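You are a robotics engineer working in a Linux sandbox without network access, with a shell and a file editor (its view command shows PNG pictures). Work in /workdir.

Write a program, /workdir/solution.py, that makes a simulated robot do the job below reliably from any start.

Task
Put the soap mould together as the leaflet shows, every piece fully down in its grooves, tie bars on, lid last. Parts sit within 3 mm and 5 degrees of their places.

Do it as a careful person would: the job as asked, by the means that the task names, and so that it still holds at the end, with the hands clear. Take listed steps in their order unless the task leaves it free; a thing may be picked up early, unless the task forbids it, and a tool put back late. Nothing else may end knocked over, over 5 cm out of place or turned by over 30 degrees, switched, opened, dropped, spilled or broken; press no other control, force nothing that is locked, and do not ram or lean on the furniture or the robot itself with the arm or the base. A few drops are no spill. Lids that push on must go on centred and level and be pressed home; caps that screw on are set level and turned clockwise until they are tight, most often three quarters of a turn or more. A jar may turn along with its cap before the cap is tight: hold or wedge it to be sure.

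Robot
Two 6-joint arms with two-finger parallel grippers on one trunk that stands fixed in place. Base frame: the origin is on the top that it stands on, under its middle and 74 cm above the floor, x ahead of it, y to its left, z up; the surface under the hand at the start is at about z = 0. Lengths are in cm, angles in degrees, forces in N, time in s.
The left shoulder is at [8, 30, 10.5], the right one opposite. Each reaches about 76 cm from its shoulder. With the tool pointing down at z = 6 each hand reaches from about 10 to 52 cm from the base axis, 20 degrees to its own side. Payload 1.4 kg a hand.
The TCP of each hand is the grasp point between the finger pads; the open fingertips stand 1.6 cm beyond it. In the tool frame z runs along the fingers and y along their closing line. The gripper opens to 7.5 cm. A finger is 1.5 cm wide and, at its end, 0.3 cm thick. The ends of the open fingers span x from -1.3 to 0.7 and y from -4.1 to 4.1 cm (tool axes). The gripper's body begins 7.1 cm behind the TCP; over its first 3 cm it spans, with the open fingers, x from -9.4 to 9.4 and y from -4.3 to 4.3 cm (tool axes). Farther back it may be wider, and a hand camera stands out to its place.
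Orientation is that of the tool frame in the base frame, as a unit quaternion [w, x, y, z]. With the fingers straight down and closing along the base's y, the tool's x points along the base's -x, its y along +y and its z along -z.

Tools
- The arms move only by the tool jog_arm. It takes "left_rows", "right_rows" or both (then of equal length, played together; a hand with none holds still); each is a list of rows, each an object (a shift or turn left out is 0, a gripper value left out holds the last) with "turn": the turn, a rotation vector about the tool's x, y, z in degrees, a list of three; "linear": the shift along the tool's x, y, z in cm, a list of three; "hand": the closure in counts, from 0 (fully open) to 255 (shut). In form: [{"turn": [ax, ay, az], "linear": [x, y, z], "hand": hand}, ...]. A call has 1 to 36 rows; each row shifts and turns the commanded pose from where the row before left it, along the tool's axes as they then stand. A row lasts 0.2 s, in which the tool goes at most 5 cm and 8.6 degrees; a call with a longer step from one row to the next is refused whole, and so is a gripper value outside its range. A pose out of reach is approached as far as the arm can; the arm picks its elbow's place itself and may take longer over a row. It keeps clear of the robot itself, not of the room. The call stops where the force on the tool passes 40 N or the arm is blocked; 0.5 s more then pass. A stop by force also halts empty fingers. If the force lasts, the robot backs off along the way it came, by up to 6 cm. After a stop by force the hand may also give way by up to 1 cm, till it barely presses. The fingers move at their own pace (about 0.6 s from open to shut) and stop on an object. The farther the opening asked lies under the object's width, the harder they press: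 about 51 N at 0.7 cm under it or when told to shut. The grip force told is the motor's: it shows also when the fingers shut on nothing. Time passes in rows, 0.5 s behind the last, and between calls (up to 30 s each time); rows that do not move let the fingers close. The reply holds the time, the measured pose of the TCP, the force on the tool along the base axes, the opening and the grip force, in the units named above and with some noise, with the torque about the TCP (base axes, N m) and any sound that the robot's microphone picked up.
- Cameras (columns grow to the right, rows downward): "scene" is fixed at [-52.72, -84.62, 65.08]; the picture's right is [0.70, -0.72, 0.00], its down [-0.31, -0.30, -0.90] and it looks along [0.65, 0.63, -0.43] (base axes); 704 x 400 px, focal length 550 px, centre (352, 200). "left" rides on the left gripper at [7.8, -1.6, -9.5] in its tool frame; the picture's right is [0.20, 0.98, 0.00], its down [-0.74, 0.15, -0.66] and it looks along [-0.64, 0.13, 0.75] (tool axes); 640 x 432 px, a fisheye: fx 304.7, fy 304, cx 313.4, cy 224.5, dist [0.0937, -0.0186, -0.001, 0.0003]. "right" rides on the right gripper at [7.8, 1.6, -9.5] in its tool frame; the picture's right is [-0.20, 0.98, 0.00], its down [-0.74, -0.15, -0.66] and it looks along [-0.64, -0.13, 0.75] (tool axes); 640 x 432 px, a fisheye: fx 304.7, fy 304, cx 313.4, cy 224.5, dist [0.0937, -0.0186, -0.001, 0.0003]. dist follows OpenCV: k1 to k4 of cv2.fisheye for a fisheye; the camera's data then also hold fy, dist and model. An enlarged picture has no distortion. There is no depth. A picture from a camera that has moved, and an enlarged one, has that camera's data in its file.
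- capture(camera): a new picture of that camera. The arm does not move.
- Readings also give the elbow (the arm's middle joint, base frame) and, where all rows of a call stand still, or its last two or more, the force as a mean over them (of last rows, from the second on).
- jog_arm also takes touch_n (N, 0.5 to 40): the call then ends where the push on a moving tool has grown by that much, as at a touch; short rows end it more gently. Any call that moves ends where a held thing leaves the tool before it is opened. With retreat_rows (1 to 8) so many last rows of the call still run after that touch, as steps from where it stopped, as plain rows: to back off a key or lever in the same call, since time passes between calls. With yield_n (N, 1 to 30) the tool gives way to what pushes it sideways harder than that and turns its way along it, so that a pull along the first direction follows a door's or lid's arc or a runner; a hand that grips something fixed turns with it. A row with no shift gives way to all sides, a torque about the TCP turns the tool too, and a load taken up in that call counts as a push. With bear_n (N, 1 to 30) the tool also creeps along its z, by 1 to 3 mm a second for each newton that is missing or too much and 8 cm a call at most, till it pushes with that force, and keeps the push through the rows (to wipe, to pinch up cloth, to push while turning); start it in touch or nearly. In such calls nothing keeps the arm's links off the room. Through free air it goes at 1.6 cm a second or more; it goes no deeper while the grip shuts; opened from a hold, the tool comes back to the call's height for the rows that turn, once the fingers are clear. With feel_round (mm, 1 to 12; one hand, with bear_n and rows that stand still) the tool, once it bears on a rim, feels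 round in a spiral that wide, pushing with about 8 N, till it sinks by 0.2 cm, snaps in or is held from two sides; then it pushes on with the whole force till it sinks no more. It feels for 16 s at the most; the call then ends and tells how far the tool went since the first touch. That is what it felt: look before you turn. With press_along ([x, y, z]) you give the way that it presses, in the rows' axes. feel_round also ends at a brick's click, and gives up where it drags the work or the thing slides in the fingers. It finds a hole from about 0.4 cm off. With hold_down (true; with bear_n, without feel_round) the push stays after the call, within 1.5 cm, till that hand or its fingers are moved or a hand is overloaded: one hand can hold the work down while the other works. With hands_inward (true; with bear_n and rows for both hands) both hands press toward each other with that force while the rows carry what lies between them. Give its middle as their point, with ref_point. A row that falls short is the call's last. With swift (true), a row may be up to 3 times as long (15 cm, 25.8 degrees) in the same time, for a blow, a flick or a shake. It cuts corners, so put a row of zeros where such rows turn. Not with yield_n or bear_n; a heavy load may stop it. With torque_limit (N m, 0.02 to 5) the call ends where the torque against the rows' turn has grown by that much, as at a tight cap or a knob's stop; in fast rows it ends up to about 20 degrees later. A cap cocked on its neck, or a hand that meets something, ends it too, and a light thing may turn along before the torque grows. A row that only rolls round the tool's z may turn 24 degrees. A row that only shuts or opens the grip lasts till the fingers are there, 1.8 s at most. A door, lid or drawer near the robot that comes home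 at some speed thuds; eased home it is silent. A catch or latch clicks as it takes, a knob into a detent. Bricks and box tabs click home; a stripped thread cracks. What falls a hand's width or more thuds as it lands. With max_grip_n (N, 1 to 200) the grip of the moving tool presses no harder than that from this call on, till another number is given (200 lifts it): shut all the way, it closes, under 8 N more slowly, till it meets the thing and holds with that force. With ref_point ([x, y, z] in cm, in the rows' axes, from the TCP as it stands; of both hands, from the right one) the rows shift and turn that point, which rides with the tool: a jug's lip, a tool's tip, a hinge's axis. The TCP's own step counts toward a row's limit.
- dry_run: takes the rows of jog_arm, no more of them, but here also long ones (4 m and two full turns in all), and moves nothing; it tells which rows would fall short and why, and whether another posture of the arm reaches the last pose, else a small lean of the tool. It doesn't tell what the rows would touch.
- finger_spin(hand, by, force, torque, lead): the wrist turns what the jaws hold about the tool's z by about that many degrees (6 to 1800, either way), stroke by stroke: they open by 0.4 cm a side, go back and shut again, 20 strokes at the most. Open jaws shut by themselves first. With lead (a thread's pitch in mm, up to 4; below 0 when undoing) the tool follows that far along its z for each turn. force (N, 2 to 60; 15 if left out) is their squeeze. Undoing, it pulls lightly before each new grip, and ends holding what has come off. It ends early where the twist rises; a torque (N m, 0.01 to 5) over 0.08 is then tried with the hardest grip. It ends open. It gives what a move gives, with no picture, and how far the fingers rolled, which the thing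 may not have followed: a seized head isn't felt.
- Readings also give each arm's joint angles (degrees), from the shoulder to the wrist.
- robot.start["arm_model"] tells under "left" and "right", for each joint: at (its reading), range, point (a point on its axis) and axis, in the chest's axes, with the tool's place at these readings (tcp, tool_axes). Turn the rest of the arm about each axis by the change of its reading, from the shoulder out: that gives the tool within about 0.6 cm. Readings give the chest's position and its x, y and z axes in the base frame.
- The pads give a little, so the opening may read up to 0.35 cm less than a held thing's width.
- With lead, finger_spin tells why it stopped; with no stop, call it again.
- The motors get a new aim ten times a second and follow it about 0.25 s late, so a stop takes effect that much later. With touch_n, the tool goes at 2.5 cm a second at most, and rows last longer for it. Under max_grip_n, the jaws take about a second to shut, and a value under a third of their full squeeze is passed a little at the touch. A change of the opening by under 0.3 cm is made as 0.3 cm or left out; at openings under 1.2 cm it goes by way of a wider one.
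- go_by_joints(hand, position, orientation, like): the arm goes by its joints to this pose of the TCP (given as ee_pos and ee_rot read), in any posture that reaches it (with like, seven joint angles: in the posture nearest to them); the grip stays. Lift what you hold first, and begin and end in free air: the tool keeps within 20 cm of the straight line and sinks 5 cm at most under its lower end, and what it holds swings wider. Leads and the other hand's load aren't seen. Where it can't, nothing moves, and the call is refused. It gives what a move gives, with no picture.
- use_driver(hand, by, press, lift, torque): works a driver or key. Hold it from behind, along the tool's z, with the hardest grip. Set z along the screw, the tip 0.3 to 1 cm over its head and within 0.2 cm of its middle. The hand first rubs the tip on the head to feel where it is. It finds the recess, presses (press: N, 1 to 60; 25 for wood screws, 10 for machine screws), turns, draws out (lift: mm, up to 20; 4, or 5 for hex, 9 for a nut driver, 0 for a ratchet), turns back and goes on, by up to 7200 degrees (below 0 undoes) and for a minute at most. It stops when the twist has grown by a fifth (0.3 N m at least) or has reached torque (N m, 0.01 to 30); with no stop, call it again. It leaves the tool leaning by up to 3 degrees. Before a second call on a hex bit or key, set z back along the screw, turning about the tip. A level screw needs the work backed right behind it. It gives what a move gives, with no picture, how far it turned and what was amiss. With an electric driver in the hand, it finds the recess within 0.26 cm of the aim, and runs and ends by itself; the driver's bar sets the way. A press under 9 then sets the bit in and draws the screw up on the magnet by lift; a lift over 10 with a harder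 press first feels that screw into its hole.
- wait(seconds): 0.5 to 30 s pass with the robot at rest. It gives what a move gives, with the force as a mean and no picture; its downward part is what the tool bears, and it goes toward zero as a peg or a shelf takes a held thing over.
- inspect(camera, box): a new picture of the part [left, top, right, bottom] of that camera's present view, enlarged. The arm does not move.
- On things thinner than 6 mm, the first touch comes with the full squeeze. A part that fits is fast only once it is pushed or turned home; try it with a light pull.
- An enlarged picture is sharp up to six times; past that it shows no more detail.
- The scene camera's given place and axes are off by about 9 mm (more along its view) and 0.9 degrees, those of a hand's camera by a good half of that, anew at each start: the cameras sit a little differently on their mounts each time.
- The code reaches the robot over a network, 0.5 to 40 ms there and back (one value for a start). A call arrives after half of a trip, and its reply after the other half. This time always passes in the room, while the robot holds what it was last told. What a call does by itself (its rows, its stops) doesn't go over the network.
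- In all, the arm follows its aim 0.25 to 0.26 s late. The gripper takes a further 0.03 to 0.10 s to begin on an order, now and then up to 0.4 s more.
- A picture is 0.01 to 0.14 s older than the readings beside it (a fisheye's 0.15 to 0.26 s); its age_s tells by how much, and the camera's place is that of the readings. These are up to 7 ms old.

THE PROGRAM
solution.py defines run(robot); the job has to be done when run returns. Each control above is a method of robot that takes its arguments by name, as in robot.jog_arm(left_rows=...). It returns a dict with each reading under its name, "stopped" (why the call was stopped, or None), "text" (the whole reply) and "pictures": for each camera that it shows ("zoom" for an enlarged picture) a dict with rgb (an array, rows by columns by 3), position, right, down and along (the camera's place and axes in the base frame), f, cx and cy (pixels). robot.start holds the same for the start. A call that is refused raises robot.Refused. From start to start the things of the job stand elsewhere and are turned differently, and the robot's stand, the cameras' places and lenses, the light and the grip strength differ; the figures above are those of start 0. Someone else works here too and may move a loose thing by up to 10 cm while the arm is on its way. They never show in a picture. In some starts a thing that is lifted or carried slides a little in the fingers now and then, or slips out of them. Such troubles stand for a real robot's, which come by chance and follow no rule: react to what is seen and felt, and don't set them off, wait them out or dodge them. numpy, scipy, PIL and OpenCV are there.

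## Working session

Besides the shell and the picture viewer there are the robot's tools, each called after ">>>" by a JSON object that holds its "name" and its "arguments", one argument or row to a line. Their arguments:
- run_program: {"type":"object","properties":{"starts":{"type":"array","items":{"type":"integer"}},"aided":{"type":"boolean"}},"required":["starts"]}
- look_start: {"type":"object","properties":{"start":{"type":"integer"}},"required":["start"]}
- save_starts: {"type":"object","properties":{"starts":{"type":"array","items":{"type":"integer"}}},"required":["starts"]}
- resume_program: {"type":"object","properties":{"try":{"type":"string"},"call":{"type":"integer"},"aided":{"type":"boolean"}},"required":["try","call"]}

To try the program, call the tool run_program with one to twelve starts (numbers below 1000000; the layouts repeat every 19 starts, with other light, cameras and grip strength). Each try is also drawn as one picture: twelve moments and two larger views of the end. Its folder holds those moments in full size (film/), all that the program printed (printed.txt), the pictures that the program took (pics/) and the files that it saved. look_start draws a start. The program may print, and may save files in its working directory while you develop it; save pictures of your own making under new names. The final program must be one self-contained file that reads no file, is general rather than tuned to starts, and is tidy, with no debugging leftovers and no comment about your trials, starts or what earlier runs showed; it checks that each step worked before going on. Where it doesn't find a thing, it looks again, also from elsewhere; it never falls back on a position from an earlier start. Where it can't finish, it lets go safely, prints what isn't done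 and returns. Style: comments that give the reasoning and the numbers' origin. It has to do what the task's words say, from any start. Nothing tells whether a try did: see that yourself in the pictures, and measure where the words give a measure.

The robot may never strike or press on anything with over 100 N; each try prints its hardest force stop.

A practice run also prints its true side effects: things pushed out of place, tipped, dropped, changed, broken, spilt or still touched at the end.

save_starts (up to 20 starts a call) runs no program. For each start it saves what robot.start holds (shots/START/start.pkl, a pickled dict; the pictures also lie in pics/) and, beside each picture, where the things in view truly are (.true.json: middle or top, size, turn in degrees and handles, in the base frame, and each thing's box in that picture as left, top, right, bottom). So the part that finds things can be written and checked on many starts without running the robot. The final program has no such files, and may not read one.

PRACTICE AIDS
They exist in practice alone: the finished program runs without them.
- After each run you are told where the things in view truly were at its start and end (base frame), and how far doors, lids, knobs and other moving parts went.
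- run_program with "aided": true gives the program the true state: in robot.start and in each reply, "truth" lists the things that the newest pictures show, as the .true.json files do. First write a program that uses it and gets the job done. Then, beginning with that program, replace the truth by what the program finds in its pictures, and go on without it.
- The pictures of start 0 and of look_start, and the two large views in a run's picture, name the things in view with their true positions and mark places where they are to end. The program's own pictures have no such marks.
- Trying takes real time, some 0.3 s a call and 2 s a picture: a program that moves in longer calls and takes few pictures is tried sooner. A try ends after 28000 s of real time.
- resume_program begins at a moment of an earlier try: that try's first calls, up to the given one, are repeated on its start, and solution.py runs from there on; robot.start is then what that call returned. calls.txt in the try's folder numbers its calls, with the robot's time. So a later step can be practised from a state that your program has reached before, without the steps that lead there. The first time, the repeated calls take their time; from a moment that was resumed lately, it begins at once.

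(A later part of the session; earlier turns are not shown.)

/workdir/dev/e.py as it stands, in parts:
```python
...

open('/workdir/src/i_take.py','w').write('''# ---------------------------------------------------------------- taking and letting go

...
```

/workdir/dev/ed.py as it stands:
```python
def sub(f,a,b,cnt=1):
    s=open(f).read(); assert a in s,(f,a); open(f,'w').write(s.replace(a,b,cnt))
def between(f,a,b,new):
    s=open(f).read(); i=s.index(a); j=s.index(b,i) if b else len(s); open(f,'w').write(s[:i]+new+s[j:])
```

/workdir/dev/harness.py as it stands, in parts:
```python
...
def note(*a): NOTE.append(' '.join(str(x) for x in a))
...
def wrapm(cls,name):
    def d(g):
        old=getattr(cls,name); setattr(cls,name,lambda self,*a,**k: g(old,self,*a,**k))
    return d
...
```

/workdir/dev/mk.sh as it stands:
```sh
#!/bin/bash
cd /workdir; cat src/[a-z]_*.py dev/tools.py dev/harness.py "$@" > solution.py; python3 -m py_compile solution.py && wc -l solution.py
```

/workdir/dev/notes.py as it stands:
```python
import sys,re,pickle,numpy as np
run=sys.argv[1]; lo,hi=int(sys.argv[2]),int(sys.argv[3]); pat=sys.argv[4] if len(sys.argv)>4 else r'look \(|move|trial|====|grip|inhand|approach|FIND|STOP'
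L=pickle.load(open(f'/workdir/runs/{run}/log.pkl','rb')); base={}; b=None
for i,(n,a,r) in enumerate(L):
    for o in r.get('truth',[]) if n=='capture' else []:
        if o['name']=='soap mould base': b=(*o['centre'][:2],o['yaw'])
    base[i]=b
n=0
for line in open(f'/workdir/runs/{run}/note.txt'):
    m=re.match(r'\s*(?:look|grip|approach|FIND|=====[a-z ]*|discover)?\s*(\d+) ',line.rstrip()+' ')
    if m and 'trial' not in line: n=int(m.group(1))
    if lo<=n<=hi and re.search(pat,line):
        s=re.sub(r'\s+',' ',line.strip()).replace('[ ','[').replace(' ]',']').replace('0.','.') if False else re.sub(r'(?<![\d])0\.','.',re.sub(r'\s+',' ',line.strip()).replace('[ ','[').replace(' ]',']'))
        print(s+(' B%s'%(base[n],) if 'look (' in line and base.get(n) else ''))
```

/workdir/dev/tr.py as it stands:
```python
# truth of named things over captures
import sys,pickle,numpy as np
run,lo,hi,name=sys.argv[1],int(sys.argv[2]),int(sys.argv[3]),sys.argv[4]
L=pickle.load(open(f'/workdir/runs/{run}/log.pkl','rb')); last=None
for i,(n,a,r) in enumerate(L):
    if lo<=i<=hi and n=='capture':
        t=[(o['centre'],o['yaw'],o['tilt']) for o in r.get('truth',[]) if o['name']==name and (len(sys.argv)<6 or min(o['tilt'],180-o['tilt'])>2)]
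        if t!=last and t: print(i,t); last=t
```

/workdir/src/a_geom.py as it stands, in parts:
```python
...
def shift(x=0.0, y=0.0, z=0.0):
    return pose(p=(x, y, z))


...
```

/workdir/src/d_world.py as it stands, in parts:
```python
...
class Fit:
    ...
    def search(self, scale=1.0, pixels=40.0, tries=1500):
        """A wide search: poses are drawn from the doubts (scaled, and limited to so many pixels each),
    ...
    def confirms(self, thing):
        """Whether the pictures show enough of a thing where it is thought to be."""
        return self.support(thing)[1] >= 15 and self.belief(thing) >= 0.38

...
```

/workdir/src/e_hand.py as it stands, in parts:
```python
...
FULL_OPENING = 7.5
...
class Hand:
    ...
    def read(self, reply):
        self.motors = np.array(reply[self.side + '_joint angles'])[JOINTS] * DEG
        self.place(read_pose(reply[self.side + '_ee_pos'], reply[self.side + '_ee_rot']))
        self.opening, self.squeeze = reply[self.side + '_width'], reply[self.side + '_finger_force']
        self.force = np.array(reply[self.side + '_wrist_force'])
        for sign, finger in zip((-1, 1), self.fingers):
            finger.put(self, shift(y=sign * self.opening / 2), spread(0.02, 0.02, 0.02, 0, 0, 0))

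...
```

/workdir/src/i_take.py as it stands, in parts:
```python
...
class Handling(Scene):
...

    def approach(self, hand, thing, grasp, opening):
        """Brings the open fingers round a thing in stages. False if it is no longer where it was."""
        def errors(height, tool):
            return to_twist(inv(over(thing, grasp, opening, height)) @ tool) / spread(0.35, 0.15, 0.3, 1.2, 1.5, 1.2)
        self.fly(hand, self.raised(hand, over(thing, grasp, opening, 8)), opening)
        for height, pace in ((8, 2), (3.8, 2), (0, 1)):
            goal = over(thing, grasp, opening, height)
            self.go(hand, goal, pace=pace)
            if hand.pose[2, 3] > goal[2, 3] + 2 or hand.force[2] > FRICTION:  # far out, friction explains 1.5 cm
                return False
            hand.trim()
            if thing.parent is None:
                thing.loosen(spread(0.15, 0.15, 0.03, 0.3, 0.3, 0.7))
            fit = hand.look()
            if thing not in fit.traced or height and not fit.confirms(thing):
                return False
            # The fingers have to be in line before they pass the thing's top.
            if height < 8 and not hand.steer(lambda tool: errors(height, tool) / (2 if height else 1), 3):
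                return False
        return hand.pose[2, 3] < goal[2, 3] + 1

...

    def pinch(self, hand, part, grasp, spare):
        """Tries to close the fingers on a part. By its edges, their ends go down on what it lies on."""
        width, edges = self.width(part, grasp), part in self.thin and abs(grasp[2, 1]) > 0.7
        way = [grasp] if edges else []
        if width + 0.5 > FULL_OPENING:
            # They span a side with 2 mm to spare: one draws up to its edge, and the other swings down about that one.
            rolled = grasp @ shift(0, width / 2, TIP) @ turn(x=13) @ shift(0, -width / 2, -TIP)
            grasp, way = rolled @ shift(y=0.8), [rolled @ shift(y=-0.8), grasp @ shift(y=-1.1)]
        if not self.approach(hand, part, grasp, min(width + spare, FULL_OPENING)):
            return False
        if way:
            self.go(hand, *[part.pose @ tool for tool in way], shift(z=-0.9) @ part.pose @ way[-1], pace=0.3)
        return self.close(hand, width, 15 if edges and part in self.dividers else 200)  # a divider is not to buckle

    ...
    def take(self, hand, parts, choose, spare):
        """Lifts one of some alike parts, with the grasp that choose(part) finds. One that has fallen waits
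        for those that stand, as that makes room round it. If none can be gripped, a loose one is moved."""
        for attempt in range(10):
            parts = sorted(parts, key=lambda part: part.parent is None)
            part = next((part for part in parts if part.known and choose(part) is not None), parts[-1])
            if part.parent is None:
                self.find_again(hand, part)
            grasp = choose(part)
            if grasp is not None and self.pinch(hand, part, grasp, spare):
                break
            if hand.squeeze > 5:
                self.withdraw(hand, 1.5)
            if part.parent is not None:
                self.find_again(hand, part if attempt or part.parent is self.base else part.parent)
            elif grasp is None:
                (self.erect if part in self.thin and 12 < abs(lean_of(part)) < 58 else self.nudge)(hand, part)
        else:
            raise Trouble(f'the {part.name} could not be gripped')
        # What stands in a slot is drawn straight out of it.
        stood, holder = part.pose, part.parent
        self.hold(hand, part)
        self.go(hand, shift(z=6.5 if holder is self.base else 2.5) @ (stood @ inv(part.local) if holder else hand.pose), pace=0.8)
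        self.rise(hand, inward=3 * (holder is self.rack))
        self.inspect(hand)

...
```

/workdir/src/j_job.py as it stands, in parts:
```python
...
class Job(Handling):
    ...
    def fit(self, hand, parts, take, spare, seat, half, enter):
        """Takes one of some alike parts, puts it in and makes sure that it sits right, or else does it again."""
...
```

>>> {"name": "run_program", "arguments": {
  "starts": [126,132,121],
  "aided": true
}}

```text
start 126: the program ran to its end; ended at 976 s after 671 calls; force stops 0; side effects: none; picture: runs/039_start126/film.png
truly, at the start (base frame, cm): soap mould base middle [29.4, 7.3, 1.3], turned -27.0 degrees; grooved side middle [35.3, 53.9, 6.0], turned 5.0 degrees; grooved side middle [35.8, 48.5, 6.0], turned -175.0 degrees; mould lid middle [36.8, 38.2, 3.4], turned 5.0 degrees; end board middle [49.8, -20.3, 4.4], turned -5.0 degrees; end board middle [45.2, -19.9, 4.4], turned -5.0 degrees; divider middle [40.6, -19.5, 4.2], turned -5.0 degrees; divider middle [36.0, -19.1, 4.2], turned -5.0 degrees; divider middle [31.5, -18.7, 4.2], turned -5.0 degrees; divider middle [26.9, -18.3, 4.2], turned -5.0 degrees; divider middle [22.3, -18.0, 4.2], turned -5.0 degrees; tie bar middle [20.3, -31.4, 2.2], turned -176.0 degrees; tie bar middle [51.0, -31.9, 2.2], turned -75.0 degrees; soap mould dividers board middle [35.4, -24.1, 1.5], turned -95.0 degrees; soap mould sides board middle [36.2, 44.0, 1.5], turned -85.0 degrees; leaflet middle [64.5, 7.0, 13.3], turned -90.0 degrees
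truly, at the end (base frame, cm): soap mould base middle [27.7, 6.0, 1.3], turned -30.0 degrees; grooved side middle [30.2, 10.2, 5.8], turned -30.0 degrees; grooved side middle [25.1, 1.7, 5.8], turned 150.0 degrees; mould lid middle [27.6, 5.9, 10.2], turned -30.0 degrees; tie bar middle [14.5, 13.7, 9.4], turned -31.0 degrees; tie bar middle [40.9, -1.7, 9.4], turned -31.0 degrees; soap mould sides board middle [36.2, 44.0, 1.5], turned -85.0 degrees; soap mould dividers board middle [35.4, -24.1, 1.5], turned -95.0 degrees
FALSIFY 33 base [1.8 4.9 0. ] -10
FIND 47 55 base False lean 0 
FALSIFY 84 stand [-2.6  2.2  0. ] -4
FIND 87 93 stand False lean -0 
FALSIFY 126 base [-1.3  5.   0. ] -3
FIND 141 149 base False lean 0 
FALSIFY 177 rack [-1.7  2.1  0. ] 11
FIND 180 186 rack False lean -0 
FALSIFY 297 base [ 1.5 -2.2  0. ] 3
FIND 314 321 base False lean 0 
FALSIFY 364 rack [-1.1  3.1  0. ] -3
FIND 368 375 rack False lean -0 
FALSIFY 484 base [ 3.3 -1.5  0. ] -4
FIND 506 512 base False lean -0 
FALSIFY 567 base [-0.9 -2.2  0. ] 3
FIND 591 607 base False lean -0 
The soap mould is put together.
B(28,6,-31) s+51 s+41 e++51 e++57 d++63 d++67 d++46 d++39 d++32 t+52 t+33

start 132: the program ran to its end; ended at 1059 s after 826 calls; force stops 0; side effects: none; picture: runs/039_start132/film.png
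truly, at the start (base frame, cm): soap mould base middle [29.2, -1.2, 1.3], turned -143.0 degrees; grooved side middle [38.1, 43.6, 6.0], turned 7.0 degrees; grooved side middle [38.8, 38.1, 6.0], turned -173.0 degrees; mould lid middle [40.1, 27.9, 3.4], turned 7.0 degrees; end board middle [50.5, -31.5, 4.4], turned 0.0 degrees; end board middle [45.9, -31.5, 4.4], turned 0.0 degrees; divider middle [41.3, -31.5, 4.2], turned 0.0 degrees; divider middle [36.7, -31.5, 4.2], turned 0.0 degrees; divider middle [32.1, -31.5, 4.2], turned 0.0 degrees; divider middle [27.5, -31.5, 4.2], turned 0.0 degrees; divider middle [22.9, -31.5, 4.2], turned 0.0 degrees; tie bar middle [18.3, -45.4, 2.0], turned -146.0 degrees; tie bar middle [48.3, -45.5, 2.2], turned 149.0 degrees; soap mould sides board middle [39.3, 33.7, 1.5], turned -83.0 degrees; soap mould dividers board middle [36.5, -36.5, 1.5], turned -90.0 degrees; leaflet middle [64.5, -3.0, 13.3], turned -90.0 degrees
truly, at the end (base frame, cm): soap mould base middle [27.5, 3.7, 1.3], turned 151.0 degrees; grooved side middle [29.9, 8.0, 5.8], turned -29.0 degrees; grooved side middle [25.1, -0.7, 5.8], turned 151.0 degrees; mould lid middle [27.4, 3.6, 10.2], turned -29.0 degrees; tie bar middle [40.9, -3.6, 9.4], turned -29.0 degrees; tie bar middle [14.0, 11.0, 9.4], turned -29.0 degrees; soap mould dividers board middle [36.5, -36.5, 1.5], turned -90.0 degrees; soap mould sides board middle [39.3, 33.7, 1.5], turned -83.0 degrees
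FALSIFY 81 base [-3.9  4.1  0. ] 1
FIND 96 104 base False lean -0 
FALSIFY 120 stand [-2.9 -3.5  0. ] -5
FIND 124 130 stand False lean 0 
FALSIFY 168 base [ 2.7 -3.1  0. ] 5
FIND 183 190 base False lean 0 
FALSIFY 229 rack [-2.2  4.   0. ] -10
FIND 233 239 rack False lean 0 
FALSIFY 351 base [-5.   2.7  0. ] -4
FIND 369 375 base False lean -0 
FALSIFY 421 rack [-1.5 -4.4  0. ] 9
FIND 427 433 rack False lean -0 
FALSIFY 559 base [-4.4  2.2  0. ] 1
FIND 580 587 base False lean -0 
FALSIFY 745 base [-3.3  1.8  0. ] 2
FIND 770 785 base False lean -0 
The soap mould is put together.
B(27,4,-30) s+39 s+46 e++61 e-++86 d++36 d++70 d++54 d++42 d++39 t+47 t-+141

start 121: the program ran to its end; ended at 467 s after 336 calls; force stops 0; side effects: none; picture: runs/039_start121/film.png
truly, at the start (base frame, cm): soap mould base middle [25.6, 7.6, 1.3], turned 85.0 degrees; grooved side middle [34.8, 53.8, 6.0], turned -1.0 degrees; grooved side middle [34.7, 48.3, 6.0], turned 179.0 degrees; mould lid middle [34.6, 38.0, 3.4], turned -1.0 degrees; end board middle [50.5, -21.5, 4.4], turned 0.0 degrees; end board middle [45.9, -21.5, 4.4], turned 0.0 degrees; divider middle [41.3, -21.5, 4.2], turned 0.0 degrees; divider middle [36.7, -21.5, 4.2], turned 0.0 degrees; divider middle [32.1, -21.5, 4.2], turned 0.0 degrees; divider middle [27.5, -21.5, 4.2], turned 0.0 degrees; divider middle [22.9, -21.5, 4.2], turned 0.0 degrees; tie bar middle [21.1, -36.7, 2.2], turned 82.0 degrees; tie bar middle [36.7, -34.7, 2.2], turned 125.0 degrees; soap mould dividers board middle [36.5, -26.5, 1.5], turned -90.0 degrees; soap mould sides board middle [34.7, 43.8, 1.5], turned -91.0 degrees; leaflet middle [63.8, 7.4, 13.3], turned -90.0 degrees
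truly, at the end (base frame, cm): soap mould base middle [28.1, 7.3, 1.3], turned 150.0 degrees; grooved side middle [32.2, 59.6, 2.1], turned -1.0 degrees; grooved side middle [25.7, 3.0, 5.8], turned 150.0 degrees; mould lid middle [34.6, 38.0, 3.4], turned -1.0 degrees; end board middle [50.5, -21.5, 4.4], turned 0.0 degrees; end board middle [45.9, -21.5, 4.4], turned 0.0 degrees; divider middle [41.3, -21.5, 4.2], turned 0.0 degrees; divider middle [36.7, -21.5, 4.2], turned 0.0 degrees; divider middle [32.1, -21.5, 4.2], turned 0.0 degrees; divider middle [27.5, -21.5, 4.2], turned 0.0 degrees; divider middle [22.9, -21.5, 4.2], turned 0.0 degrees; tie bar middle [21.1, -36.7, 2.2], turned 82.0 degrees; tie bar middle [36.7, -34.7, 2.2], turned 125.0 degrees; soap mould dividers board middle [36.5, -26.5, 1.5], turned -90.0 degrees; soap mould sides board middle [34.7, 43.8, 1.5], turned -91.0 degrees
FALSIFY 51 base [ 1.5 -5.7  0. ] -2
FIND 67 75 base False lean 0 
FALSIFY 96 stand [ 2. -1.  0.] 0
SLID 107 side [ 2.02  0.06  0.14  0.53 -0.31  0.38]
SLID 126 side [-0.26  0.01 -0.16 -0.21  4.16  0.01]
SLID 129 side [-0.45 -0.02 -0.12 -0.18  4.63 -0.02]
SLID 132 side [-0.53 -0.04  0.01  0.05  4.36 -0.2 ]
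Trying again: the side would not go in
Trying again: the side does not sit right
SLID 205 side [-0.34  0.08  0.04  0.72  3.51  0.12]
SLID 208 side [-0.37 -0.01  0.06 -0.03  3.88 -0.05]
SLID 211 side [-0.42  0.03  0.05  0.18  4.19  0.06]
Trying again: the side would not go in
SLID 259 side [-0.38  0.03  0.05  0.17  3.75  0.04]
SLID 262 side [-0.39 -0.02  0.34 -0.52  4.82  0.  ]
Trying again: the side does not sit right
SLID 315 side [-0.27  0.06  0.07  0.48  3.24 -0.07]
SLID 318 side [-0.33 -0.01  0.06  0.01  3.8  -0.09]
SLID 321 side [-0.4   0.    0.05 -0.04  4.41  0.06]
Trying again: the side would not go in
Stopped: the side could not be put in. Not done: side, clearing the left hand, end board, end board, divider, divider, divider, divider, divider, tie bar, tie bar, clearing the right hand, lid, clearing the left hand, clearing the right hand
PUT_BACK 324
B(27,6,-31) s+45 s+++-++227
```

```bash
cd /workdir/dev && python3 notes.py 039_start121 96 215 | cut -c1-175 | head -70
```

```text
===== side 96
approach 103 side True [.03 -.14 -.03 -.12 .2 .2] grasp [. . 5.8] 180
grip 104 (0,) 1.36 57.0
inhand [2.02 .06 .14 .53 -.31 .38] w 1.36
116 look (.05 -.12) far [-.86 -.05 2.] near [-.78 -.07 4.31] roll -.1 F [.8 -1.3 -1.4] tilt [-.1 -.6] ERR [4.28 .03 -.16] tilt 4/4 B(28.1, 7.3, 150.0)
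118 look (.02 -.07) far [-.85 -.05 1.98] near [-.77 -.07 4.31] roll -.1 F [. .1 -1.6] tilt [-.1 -.6] ERR [4.29 .04 -.17] tilt 4/4 B(28.1, 7.3, 150.0)
120 look (-.00 -.08) far [-.85 -.04 1.97] near [-.77 -.07 4.31] roll -.1 F [.7 .3 -.6] tilt [-.1 -.6] ERR [4.29 .04 -.17] tilt 4/4 B(28.1, 7.3, 150.0)
122 look (-.00 -.09) far [-.84 .02 1.96] near [-.76 -.06 4.31] roll -.1 F [. -.4 -.5] tilt [-.1 -.6] ERR [4.3 .07 -.18] tilt 4/4 B(28.1, 7.3, 150.0)
123 move far [-.58 .02 .39] near [-.5 -.11 2.56] roll .1 F [.5 -1.3 .8] tilt [-.1 -.6]
124 look (.02 -.11) far [-.57 . .33] near [-.49 -.11 2.52] roll .0 F [.5 -1.3 .8] tilt [-.3 -.6] ERR [4.32 .01 -.18] tilt 4/4 B(28.1, 7.3, 150.0)
trial True depth 1.07
125 move far [.96 -.06 1.18] near [.97 -.06 .35] roll -.1 F [2.1 -.1 5.5] tilt [-.3 -.6]
inhand [-.26 .01 -.16 -.21 4.16 .01] w 1.36
126 look (-.06 -.06) far [.74 -.01 -.14] near [.77 -.04 1.42] roll -.4 F [2.1 -.1 5.5] tilt [-.3 -.4] ERR [4.4 .01 -.16] tilt 3/3 B(28.1, 7.3, 150.0)
127 move far [.23 .11 -.17] near [.3 .03 2.] roll -.2 F [-.1 1.7 -2.4] tilt [-.3 -.4]
128 move far [1.32 . 1.24] near [1.34 -.05 .22] roll -.4 F [2.1 -1.3 5.3] tilt [-.3 -.4]
inhand [-.45 -.02 -.12 -.18 4.63 -.02] w 1.36
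129 look (.00 -.05) far [.9 -.03 -.19] near [.94 -.04 1.44] roll -.5 F [2.1 -1.3 5.3] tilt [-.3 -.3] ERR [4.4 -.09 -.18] tilt 3/3 B(28.1, 7.3, 150.0)
130 move far [.51 .13 -.14] near [.58 -.02 2.] roll -.2 F [1.3 -.6 -2.2] tilt [-.3 -.3]
131 move far [1.35 .03 1.32] near [1.37 -.06 .19] roll -.3 F [2.3 -.2 5.5] tilt [-.3 -.3]
inhand [-.53 -.04 .01 .05 4.36 -.2] w 1.36
132 look (.03 -.06) far [.85 -.12 .06] near [.88 -.02 1.41] roll -.4 F [2.3 -.2 5.5] tilt [-.2 -.2] ERR [4.26 -.05 -.07] tilt 3/2 B(28.1, 7.3, 150.0)
133 move far [.34 . .02] near [.4 .04 2.] roll -.0 F [-.4 .4 -2.] tilt [-.2 -.2]
141 look (-.02 .04) far [-.73 -.08 2.2] near [-.66 .04 4.28] roll -.1 F [.6 -1.3 -1.3] tilt [-.2 -.2] ERR [4.28 .02 -.17] tilt 4/4 B(28.1, 7.3, 150.0)
143 look (-.02 -.00) far [-.72 .04 2.18] near [-.65 .02 4.28] roll -.2 F [-.1 .5 -2.1] tilt [-.2 -.2] ERR [4.34 -.01 -.18] tilt 4/4 B(28.1, 7.3, 150.0)
145 look (-.02 -.12) far [-.71 .09 2.18] near [-.65 -.05 4.28] roll -.3 F [.2 .1 -1.5] tilt [-.2 -.2] ERR [4.35 -.01 -.18] tilt 4/4 B(28.1, 7.3, 150.0)
150 look (.01 -.04) far [-.78 -.11 2.1] near [-.71 -.03 4.25] roll -.2 F [.8 -.9 -1.8] tilt [-.2 -.2] ERR [4.24 -.02 -.13] tilt 4/4 B(28.1, 7.3, 150.0)
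152 move far [-.71 .06 .76] near [-.65 -.11 2.74] roll -.2 F [.2 -.2 -.1] tilt [-.2 -.2]
153 look (.06 -.11) far [-.69 -.02 .72] near [-.63 -.17 2.7] roll -.3 F [.2 -.2 -.1] tilt [-.4 -.2] ERR [4.3 -.04 -.1] tilt 4/3 B(28.1, 7.3, 150.0)
trial True depth .68
154 move far [.54 -.06 1.07] near [.55 -.17 .52] roll -.3 F [.4 -1. 6.3] tilt [-.4 -.2]
155 look (-.06 -.17) far [.55 -.07 1.08] near [.56 -.14 .54] roll -.4 F [.4 -1. 6.3] tilt [-.3 -.2] ERR [4.41 -.13 .01] tilt 3/1 B(28.1, 7.3, 150.0)
156 move far [.63 -.08 1.32] near [.64 -.15 .43] roll -.5 F [-.3 . 5.8] tilt [-.3 -.2]
157 move far [.53 -.01 1.35] near [.54 -.12 .62] roll -.4 F [.2 -.3 -2.7] tilt [-.3 -.2]
158 move far [.93 .03 1.28] near [.95 -.14 .38] roll -.4 F [-1.8 1.6 3.] tilt [-.3 -.2]
159 move far [.89 .13 1.37] near [.9 -.15 .57] roll -.4 F [1. -1.2 -2.] tilt [-.3 -.2]
160 move far [1.03 .02 1.99] near [1.1 -.17 -.18] roll -.5 F [1.3 -.5 6.8] tilt [-.3 -.2]
161 move far [1.02 .01 2.06] near [1.09 -.17 -.06] roll -.4 F [-.2 . -1.9] tilt [-.3 -.2]
grip 163 (3.5600000000000005,) 3.57 .1
approach 176 side True [-.19 .04 -.28 .21 -.45 .25] grasp [. . 5.8] 180
grip 177 (0,) 1.36 56.5
185 look (-.01 .18) far [-.71 -.06 2.28] near [-.64 .22 4.37] roll .1 F [1.3 -.5 -1.2] tilt [-.1 .5] ERR [4.41 -.07 -.28] tilt 4/4 B(28.1, 7.3, 150.0)
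187 look (.01 -.05) far [-.6 -.15 2.33] near [-.54 -.01 4.32] roll -.2 F [-.1 -.1 -1.3] tilt [-.1 .5] ERR [4.39 -.03 -.18] tilt 4/3 B(28.1, 7.3, 150.0)
193 look (.01 -.14) far [-.57 .05 2.2] near [-.51 -.09 4.12] roll -.2 F [.4 -.5 -1.8] tilt [-.2 .5] ERR [4.41 .03 -.24] tilt 4/3 B(28.1, 7.3, 150.0)
197 look (-.03 -.12) far [-.7 -.09 2.13] near [-.63 -.13 4.19] roll -.2 F [-1. 1.6 -1.3] tilt [-.2 .5] ERR [4.4 -. -.25] tilt 4/3 B(28.1, 7.3, 150.0)
200 move far [-.47 .06 .97] near [-.42 -.13 2.64] roll -.2 F [1.3 1. -.2] tilt [-.2 .5]
201 look (.06 -.13) far [-.47 -.03 .93] near [-.42 -.18 2.6] roll -.1 F [1.3 1. -.2] tilt [-.3 .4] ERR [4.42 .03 -.14] tilt 3/3 B(28.1, 7.3, 150.0)
202 move far [-.59 .02 .42] near [-.54 -.1 2.15] roll -.1 F [-.2 .2 -.9] tilt [-.3 .4]
203 look (.02 -.10) far [-.59 -.02 .38] near [-.55 -.1 2.08] roll -.0 F [-.2 .2 -.9] tilt [-.2 .4] ERR [4.44 .03 -.18] tilt 3/3 B(28.1, 7.3, 150.0)
trial True depth 1.02
204 move far [.67 -.21 .87] near [.67 -.13 .35] roll -.4 F [1.9 -2.3 4.8] tilt [-.2 .4]
inhand [-.34 .08 .04 .72 3.51 .12] w 1.36
205 look (-.21 -.13) far [.32 .02 -.13] near [.35 -.03 1.41] roll .3 F [1.9 -2.3 4.8] tilt [-.3 -.2] ERR [4.43 . -.16] tilt 3/3 B(28.1, 7.3, 150.0)
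206 move far [-.04 .18 .08] near [.03 .02 2.17] roll .2 F [-1. -.3 -3.1] tilt [-.3 -.2]
207 move far [.72 -.06 .98] near [.73 -.06 .22] roll -.2 F [2.1 -.9 4.] tilt [-.3 -.2]
inhand [-.37 -.01 .06 -.03 3.88 -.05] w 1.36
208 look (-.06 -.06) far [.35 -.05 -.1] near [.39 -. 1.39] roll -.3 F [2.1 -.9 4.] tilt [-.1 -.2] ERR [4.51 -.06 -.16] tilt 3/2 B(28.1, 7.3, 150.0)
209 move far [-.19 .11 .06] near [-.12 .05 2.31] roll .1 F [-.6 .5 -2.1] tilt [-.1 -.2]
210 move far [.82 .03 1.03] near [.83 .02 .21] roll -.2 F [2.7 -1.4 2.2] tilt [-.1 -.2]
inhand [-.42 .03 .05 .18 4.19 .06] w 1.36
211 look (.03 .02) far [.41 -.02 -.14] near [.44 .03 1.41] roll -.1 F [2.7 -1.4 2.2] tilt [-.2 -.4] ERR [4.48 -.09 -.17] tilt 3/3 B(28.1, 7.3, 150.0)
212 move far [-.11 .07 -.14] near [-.04 .01 2.05] roll -.0 F [-.4 1.2 -1.7] tilt [-.2 -.4]
```

```bash
cd /workdir/runs && grep -n "look \(9[6-9]\|10[0-9]\|11[0-3]\) " 039_start121/note.txt | sed 's/inn.*chi//' ; python3 - <<'E'
import re,glob,collections
C=collections.Counter()
for f in sorted(glob.glob('03[67]_start*/note.txt')):
    L=open(f).read().split('\n'); looks=[]
    for i,l in enumerate(L):
        s=l.strip()
        if s.startswith('best') or s.startswith('===='): looks=[]
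        elif s.startswith('look'): looks.append(l)
        elif s.startswith('approach') and re.search('side|divider|end board',s):
            k='stand' if 'side' in s else 'rack'
            C[k,tuple(k in x for x in looks[:3])]+=1
print(C)
E
python3 ../dev/notes.py 039_start121 320 340 . | cut -c1-170 | head -20; python3 ../dev/tr.py 039_start121 318 336 'grooved side' | tail
```

```text
65:     look 96 left 0.90 731  2.5 
71:     look 99 left 0.52 132  9.1 ['stand', 'lid']
72:     look 101 left 0.60 207  3.2 ['stand', 'lid']
73:     look 103 left 0.57 265  3.2 ['stand', 'lid']
77:     look 107 left 0.91 189  0.3 ['stand', 'lid']
78:     look 111 left 0.92 797  4.0 ['stand']
Counter({('rack', (False, False, False)): 112, ('stand', (False, False, False)): 34, ('rack', (False, False, True)): 1, ('stand', (True,)): 1, ('rack', (False, False)): 1})
320 move far [1.01 .01 1.04] near [1.02 -.03 .18] roll -.2 F [2.2 -1. 2.6] tilt [-.3 -.3]
inhand [-.4 . .05 -.04 4.41 .06] w 1.36
look 321 left .93 589 inn [-.01 -. .02 -.04 .1 .02] chi 1.8 ['stand']
321 look (.01 -.03) far [.65 -.02 -.19] near [.69 -.01 1.44] roll -.3 F [2.2 -1. 2.6] tilt [-.1 -.2] ERR [4.46 -.02 -.18] tilt 3/3 B(28.1, 7.3, 150.0)
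322 move far [.12 .06 -.22] near [.19 .07 1.97] roll .1 F [-.5 .5 -2.8] tilt [-.1 -.2]
Traceback (most recent call last):
File "solution.py", line 2269, in f
try: return step()
~~~~^^
File "solution.py", line 2048, in fit_side
self.fit(self.left, self.sides, self.take_thin, 2.2, groove, SIDE_SIZE[0] / 2, seat_side)
~~~~~~~~^^^^^^^^^^^^^^^^^^^^^^^^^^^^^^^^^^^^^^^^^^^^^^^^^^^^^^^^^^^^^^^^^^^^^^^^^^^^^^^^^
File "solution.py", line 2180, in <lambda>
old=getattr(cls,name); setattr(cls,name,lambda self,*a,**k: g(old,self,*a,**k))
~^^^^^^^^^^^^^^^^^
File "solution.py", line 2298, in _
return old(s,hand,*a,**k)
File "solution.py", line 2043, in fit
raise Trouble(f'the {parts[0].name} could not be put in')
<run_path>.Trouble: the side could not be put in
318 [([27.3, 13.5, 6.6], -30.0, 3), ([25.7, 3.0, 5.8], 150.0, 0)]
321 [([27.5, 13.4, 6.6], -30.0, 3), ([25.7, 3.0, 5.8], 150.0, 0)]
327 [([33.0, 53.2, 9.1], -1.0, 1), ([25.7, 3.0, 5.8], 150.0, 0)]
```

```bash
cd /workdir/src && python3 - <<'E'
import sys; sys.path.insert(0,'/workdir/dev')
from ed import *
sub('i_take.py','''    def approach(self, hand, thing, grasp, opening):
        """Brings the open fingers round a thing in stages. False if it is no longer where it was."""''','''    def approach(self, hand, thing, grasp, opening, boards=()):
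        """Brings the open fingers round a thing in stages. False if it is no longer where it was. As its
        long edges hardly show a move along them, that one of the boards which holds it has to agree too."""''')
sub('i_take.py','''            if thing not in fit.traced or height and not fit.confirms(thing):
                return False
''','''            if thing not in fit.traced or height and not fit.confirms(thing):
                return False
            if height == 8 and thing.parent in boards and thing.parent not in fit.traced:
                return False
''')
sub('i_take.py','def pinch(self, hand, part, grasp, spare):','def pinch(self, hand, part, grasp, spare, boards):')
sub('i_take.py','min(width + spare, FULL_OPENING)):\n            return False\n        if way:','min(width + spare, FULL_OPENING), boards):\n            return False\n        if way:')
sub('i_take.py','self.pinch(hand, part, grasp, spare):','self.pinch(hand, part, grasp, spare, () if attempt else (self.stand, self.rack)):')
E
cd .. && cat > dev/x13.py <<'E'

# ---- experiment: boards falsified along their slots, base along its length
NFIT=[0]
def falsify(t,d): t.rest=t.rest@shift(*d); print('FALSIFY',ROB[0].n,t.name,d)
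@wrapm(Job,'fit')
def _(old,s,hand,*a,**k):
    NFIT[0]+=1; n=NFIT[0]
    if n==1: falsify(s.stand,(2.1,0))
    if n==2: falsify(s.stand,(-4.4,0))
    if n==3: falsify(s.rack,(0,1.5))
    if n==4: falsify(s.base,(4.4,0))
    if n==5: falsify(s.rack,(4.6,0))
    if n==6: falsify(s.base,(-4.4,0))
    if n==8: falsify(s.rack,(-4.6,0))
    if n==10: falsify(s.base,(2.2,0))
    return old(s,hand,*a,**k)
E
bash dev/mk.sh dev/x13.py
```

```text
2303 solution.py
```

>>> {"name": "run_program", "arguments": {
  "starts": [121,119],
  "aided": true
}}

```text
start 121: the program ran to its end; ended at 1137 s after 831 calls; force stops 0; side effects: none; picture: runs/040_start121/film.png
truly, at the start (base frame, cm): soap mould base middle [25.6, 7.6, 1.3], turned 85.0 degrees; grooved side middle [34.8, 53.8, 6.0], turned -1.0 degrees; grooved side middle [34.7, 48.3, 6.0], turned 179.0 degrees; mould lid middle [34.6, 38.0, 3.4], turned -1.0 degrees; end board middle [50.5, -21.5, 4.4], turned 0.0 degrees; end board middle [45.9, -21.5, 4.4], turned 0.0 degrees; divider middle [41.3, -21.5, 4.2], turned 0.0 degrees; divider middle [36.7, -21.5, 4.2], turned 0.0 degrees; divider middle [32.1, -21.5, 4.2], turned 0.0 degrees; divider middle [27.5, -21.5, 4.2], turned 0.0 degrees; divider middle [22.9, -21.5, 4.2], turned 0.0 degrees; tie bar middle [21.1, -36.7, 2.2], turned 82.0 degrees; tie bar middle [36.7, -34.7, 2.2], turned 125.0 degrees; soap mould dividers board middle [36.5, -26.5, 1.5], turned -90.0 degrees; soap mould sides board middle [34.7, 43.8, 1.5], turned -91.0 degrees; leaflet middle [63.8, 7.4, 13.3], turned -90.0 degrees
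truly, at the end (base frame, cm): soap mould base middle [27.1, 7.3, 1.3], turned 141.0 degrees; grooved side middle [30.2, 11.1, 5.8], turned -39.0 degrees; grooved side middle [24.0, 3.4, 5.8], turned 141.0 degrees; mould lid middle [34.6, 38.0, 3.4], turned -1.0 degrees; end board middle [37.6, -1.2, 5.6], turned -39.0 degrees; end board middle [16.5, 15.6, 5.6], turned -39.0 degrees; divider middle [41.3, -21.5, 4.2], turned 0.0 degrees; divider middle [36.7, -21.5, 4.2], turned 0.0 degrees; divider middle [32.1, -21.6, 4.2], turned 179.0 degrees; divider middle [20.2, 12.7, 5.4], turned -39.0 degrees; divider middle [22.9, -21.5, 4.2], turned 0.0 degrees; tie bar middle [21.1, -36.7, 2.2], turned 82.0 degrees; tie bar middle [36.7, -34.7, 2.2], turned 125.0 degrees; soap mould sides board middle [34.7, 43.8, 1.5], turned -91.0 degrees; soap mould dividers board middle [36.5, -26.5, 1.5], turned -90.0 degrees
der [-1.05  0.12 -0.4   1.22  7.72 -0.48]
SLID 480 divider [ 2.06 -0.22  0.5  -1.25 -8.58  1.02]
SLID 487 divider [-0.8   0.1   0.13  0.12  0.87 -0.45]
Trying again: the divider would not go in
SLID 496 divider [-1.24  0.18  0.18  0.64  2.09 -0.47]
SLID 503 divider [ 2.05 -0.21  0.18 -1.23 -8.17  1.15]
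SLID 510 divider [-1.95  0.19  0.05  0.8   8.88 -1.25]
Trying again: the divider met something before it was lined up
SLID 517 divider [ 1.5  -0.24 -0.24 -0.27 -2.28 -0.1 ]
SLID 522 divider [-1.09  0.09  0.04  0.56  3.   -1.02]
SLID 533 divider [-0.87  0.11  0.04  0.67  2.53 -0.4 ]
SLID 540 divider [ 2.39 -0.16  0.34 -1.47 -9.73  2.04]
SLID 559 divider [-1.32  0.14 -0.17  1.1   8.14 -0.86]
SLID 576 divider [ 1.39 -0.13  0.23 -0.44 -7.83  0.5 ]
Trying again: the divider met something before it was lined up
SLID 604 divider [-1.71  0.17 -0.15  1.24  9.19 -1.31]
SLID 609 divider [ 1.86 -0.21 -0.31 -0.12 -2.02  0.7 ]
SLID 616 divider [-1.23  0.14  0.21  0.21  1.62 -0.74]
SLID 622 divider [ 1.26 -0.12 -0.23 -0.02 -1.18  0.73]
SLID 629 divider [-1.07  0.14  0.22  0.22  1.07 -0.56]
SLID 636 divider [-0.65  0.11  0.04  0.53  1.46 -0.12]
SLID 640 divider [-0.37  0.07  0.09  0.09  0.4   0.14]
SLID 647 divider [ 2.11 -0.33 -0.33 -0.77 -2.73  0.42]
SLID 653 divider [-1.59  0.14  0.18  0.27  3.27 -1.37]
SLID 661 divider [ 1.56 -0.06  0.29 -0.95 -7.63  1.72]
SLID 668 divider [-1.05  0.15 -0.04  0.72  5.25 -0.29]
SLID 675 divider [ 1.09 -0.14  0.12 -0.59 -5.83  0.18]
Trying again: the divider met something before it was lined up
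SLID 685 divider [-1.67  0.1  -0.15  1.25  8.86 -2.17]
SLID 713 divider [ 2.12 -0.14 -0.05 -0.89 -4.69  2.  ]
SLID 718 divider [-1.06  0.22  0.29  0.43  0.77  0.16]
SLID 725 divider [ 1.14 -0.23 -0.41 -0.02 -0.18 -0.35]
SLID 729 divider [-0.94  0.19  0.28  0.18  0.54  0.27]
SLID 738 divider [ 0.93 -0.14  0.21 -1.11 -6.39  0.23]
SLID 744 divider [-0.91  0.18 -0.07  1.36  5.69 -0.2 ]
SLID 749 divider [ 0.97 -0.19  0.03 -1.12 -5.07  0.02]
SLID 753 divider [-0.94  0.13  0.03  0.68  5.12 -0.33]
SLID 786 divider [ 0.98 -0.14 -0.41  0.29 -0.09  0.18]
SLID 796 divider [-1.54  0.22  0.24  0.48  4.22 -0.46]
SLID 808 divider [ 1.43 -0.17  0.25 -0.94 -7.8   0.51]
Trying again: the divider would not go in
Stopped: the divider could not be put in. Not done: divider, divider, divider, divider, tie bar, tie bar, clearing the right hand, lid, clearing the left hand, clearing the right hand
PUT_BACK 821
B(27,6,-34) s+42 s+47 e++52 e++44 d++42 d------------------540

start 119: the program ran to its end; ended at 709 s after 247 calls; force stops 0; side effects: none; picture: runs/040_start119/film.png
truly, at the start (base frame, cm): soap mould base middle [21.0, -3.1, 1.3], turned -64.0 degrees; grooved side middle [36.4, 44.0, 6.0], turned -8.0 degrees; grooved side middle [35.6, 38.5, 6.0], turned 172.0 degrees; mould lid middle [34.1, 28.3, 3.4], turned -8.0 degrees; end board middle [50.5, -31.5, 4.4], turned 0.0 degrees; end board middle [45.9, -31.5, 4.4], turned 0.0 degrees; divider middle [41.3, -31.5, 4.2], turned 0.0 degrees; divider middle [36.7, -31.5, 4.2], turned 0.0 degrees; divider middle [32.1, -31.5, 4.2], turned 0.0 degrees; divider middle [27.5, -31.5, 4.2], turned 0.0 degrees; divider middle [22.9, -31.5, 4.2], turned 0.0 degrees; tie bar middle [29.6, -50.7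, 0.8], turned -90.0 degrees; tie bar middle [43.0, -46.0, 2.2], turned -4.0 degrees; soap mould dividers board middle [36.5, -36.5, 1.5], turned -90.0 degrees; soap mould sides board middle [34.9, 34.1, 1.5], turned -98.0 degrees; leaflet middle [64.5, -3.0, 13.3], turned -90.0 degrees
truly, at the end (base frame, cm): soap mould base middle [27.4, 5.7, 1.3], turned -28.0 degrees; grooved side middle [36.5, 44.4, 6.0], turned -8.0 degrees; grooved side middle [35.4, 41.2, 6.1], turned 172.0 degrees; mould lid middle [36.4, 30.4, 3.4], turned -9.0 degrees; end board middle [50.5, -31.5, 4.4], turned 0.0 degrees; end board middle [45.9, -31.5, 4.4], turned 0.0 degrees; divider middle [41.3, -31.5, 4.2], turned 0.0 degrees; divider middle [36.7, -31.5, 4.2], turned 0.0 degrees; divider middle [32.1, -31.5, 4.2], turned 0.0 degrees; divider middle [27.5, -31.5, 4.2], turned 0.0 degrees; divider middle [22.9, -31.5, 4.2], turned 0.0 degrees; tie bar middle [29.6, -50.7, 0.8], turned -90.0 degrees; tie bar middle [43.0, -46.0, 2.2], turned -4.0 degrees; soap mould sides board middle [34.9, 34.1, 1.5], turned -98.0 degrees; soap mould dividers board middle [36.5, -36.5, 1.5], turned -90.0 degrees
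FALSIFY 42 stand (2.1, 0)
FIND 45 51 stand False lean 0 
STOPPED 61 stopped in row 7 (left hand): the held thing left the tool; the commanded pose is now the measured one
Trying again: the side slipped out
FIND 62 68 side False lean 41 err [-0.08  0.1   0.07] tilt 41/41
FIND 68 74 side False lean 41 err [-0.1   0.07  0.11] tilt 41/41
ERECT 74
FIND 85 91 side False lean 41 err [-0.11  0.06  0.13] tilt 41/41
ERECT 91
FIND 102 108 side False lean 41 err [-0.08  0.03  0.13] tilt 41/41
ERECT 108
FIND 119 125 side False lean 41 err [-0.06  0.04  0.14] tilt 41/41
ERECT 125
FIND 136 142 side False lean 41 err [-0.06  0.04  0.16] tilt 41/41
ERECT 142
FIND 153 159 side False lean 41 err [-0.07  0.03  0.18] tilt 41/41
ERECT 159
FIND 170 176 side False lean 41 err [-0.08  0.03  0.19] tilt 41/41
ERECT 176
FIND 187 193 side False lean 41 err [-0.08  0.03  0.18] tilt 41/41
ERECT 193
FIND 205 211 side False lean 41 err [-0.07  0.02  0.19] tilt 41/41
ERECT 211
FIND 223 229 side False lean 41 err [-0.16  0.02  0.19] tilt 41/41
ERECT 229
Stopped: the side could not be gripped. Not done: side, side, clearing the left hand, end board, end board, divider, divider, divider, divider, divider, tie bar, tie bar, clearing the right hand, lid, clearing the left hand, clearing the right hand
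B(27,5,-28)
```

```bash
cd /workdir/dev; python3 notes.py 040_start119 50 104 'approach|grip|FIND|best|STOP|found|inhand' | cut -c1-170 | head -30; python3 tr.py 040_start119 50 104 'grooved side' | awk 'NR%3==0' | head; cat raw.py; python3 raw.py 040_start119 76 86 left; cat mm.py
```

```text
found [-2.12 .2 -.04 .27 -.08 .29] cpu 10
best 51 side [0] of 4 lean 0
best 51 side [0] of 4 lean 0
approach 58 side True [-.12 .14 -.11 -.41 -.35 -.28] grasp [. . 5.8] 0
grip 59 (0,) 1.38 57.2
STOPPED 61 clock: 105.4
FIND 62 side
found [-.1 .51 2.68 41.06 .1 -.18] cpu 22 err [-.08 .1 .07] tilt 41/41
best 68 side [] of 4 lean -7
best 68 side [] of 4 lean 41
FIND 68 side
found [.03 .04 -. -.13 . .01] cpu 26 err [-.1 .07 .11] tilt 41/41
best 74 side [] of 4 lean 41
FIND 74 erect
best 74 side [1] of 6 lean 41
approach 81 side True [.16 -.01 .23 .35 .35 -.64] grasp [-.12 1.13 9.07] -13
grip 84 (.0,) .0 43.8
best 85 side [] of 4 lean -6
best 85 side [] of 4 lean 41
FIND 85 side
found [.03 -.03 .06 -.18 .09 .02] cpu 29 err [-.11 .06 .13] tilt 41/41
best 91 side [] of 4 lean 41
FIND 91 erect
best 91 side [1] of 6 lean 41
approach 98 side True [-.04 .08 .2 .16 .18 -.38] grasp [-.12 1.14 9.07] -13
grip 101 (.0,) .0 43.8
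best 102 side [] of 4 lean -6
best 102 side [] of 4 lean 41
FIND 102 side
import sys,pickle,numpy as np
run,lo,hi,side=sys.argv[1],int(sys.argv[2]),int(sys.argv[3]),sys.argv[4]
L=pickle.load(open(f'/workdir/runs/{run}/log.pkl','rb'))
for j in range(lo,hi+1):
    n,k,r=L[j]
    if n=='jog_arm': print(j,{a[:5]:(len(b) if isinstance(b,list) else b) for a,b in k.items()},r[side+'_ee_pos'],'F',r[side+'_wrist_force'],'w',r[side+'_width'],'q',[round(x) for i,x in enumerate(r[side+'_joint angles']) if i!=2],(r['stopped'] or '')[:50])
76 {'left_': 2} [35.91, 42.92, 17.88] F [-0.9, -0.6, -1.6] w 0.0 q [-24, 8, 83, 74, 81, -29] 
78 {'left_': 4} [36.16, 43.05, 13.79] F [1.2, 0.5, 1.5] w 0.0 q [-25, 8, 93, 65, 80, -29] 
80 {'left_': 5} [35.7, 43.02, 9.66] F [2.1, 0.6, 1.0] w 0.0 q [-25, 7, 103, 56, 80, -29] 
82 {'left_': 26} [35.35, 38.87, 10.52] F [1.6, 0.2, 0.6] w 0.0 q [-17, 1, 108, 55, 83, -23] 
83 {'left_': 2} [35.37, 38.89, 10.52] F [0.4, 0.7, 0.2] w 0.0 q [-17, 1, 108, 55, 84, -23] 
84 {'left_': 6} [35.37, 38.88, 10.52] F [0.3, 0.1, 0.9] w 0.0 q [-17, 1, 108, 55, 84, -23] 
85 {'left_': 4} [35.2, 38.75, 16.5] F [-0.4, 0.2, -1.3] w 0.0 q [-17, 1, 94, 68, 84, -23] 
86 {'left_': 12} [33.98, 40.02, 15.72] F [2.3, 0.4, 1.2] w 7.5 q [-10, 3, 95, 78, 92, -79] 
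import sys,cv2,numpy as np,glob
cols=int(sys.argv[1]); sc=float(sys.argv[2]); ims=[]
for a in sys.argv[3:]:
    run,n=a.split(':'); raw=n.endswith('r'); n=int(n.rstrip('r'))
    if raw:
        sys.path.insert(0,'/workdir/dev'); from replay import Replay
        R=Replay(run); im=list(R.reply(n)['pictures'].values())[0]['rgb'][...,::-1]; im=cv2.resize(np.ascontiguousarray(im),None,fx=1.48,fy=1.48)
    else: im=cv2.imread(f'/workdir/runs/{run}/o{n:03d}.jpg')
    im=cv2.resize(im,None,fx=sc,fy=sc,interpolation=cv2.INTER_AREA); cv2.putText(im,a,(5,20),0,.6,(255,255,0),2); ims.append(im)
h=max(i.shape[0] for i in ims); w=max(i.shape[1] for i in ims); L=[]
for i in ims:
    c=np.zeros((h,w,3),np.uint8); c[:i.shape[0],:i.shape[1]]=i; L.append(c)
while len(L)%cols: L.append(np.zeros((h,w,3),np.uint8))
cv2.imwrite('/workdir/pics/m.png',np.vstack([np.hstack(L[r:r+cols]) for r in range(0,len(L),cols)]))
```

```bash
cd /workdir/runs/040_start119 && ls film | head -30; ls o0[6-9]*.jpg
```

```text
00_0s.png
01_20s.png
02_47s.png
03_68s.png
04_95s.png
05_143s.png
06_189s.png
07_285s.png
08_361s.png
09_450s.png
10_568s.png
11_709s.png
o064.jpg
o066.jpg
o068.jpg
o070.jpg
o072.jpg
o074.jpg
o077.jpg
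o079.jpg
o081.jpg
o087.jpg
o089.jpg
o091.jpg
o094.jpg
o096.jpg
o098.jpg
```

```bash
cd /workdir && rm -f pics/m.png && python3 dev/mm.py 2 0.62 040_start119:64r 040_start119:70 040_start119:79 040_start119:81
```

```text
(no output)
```

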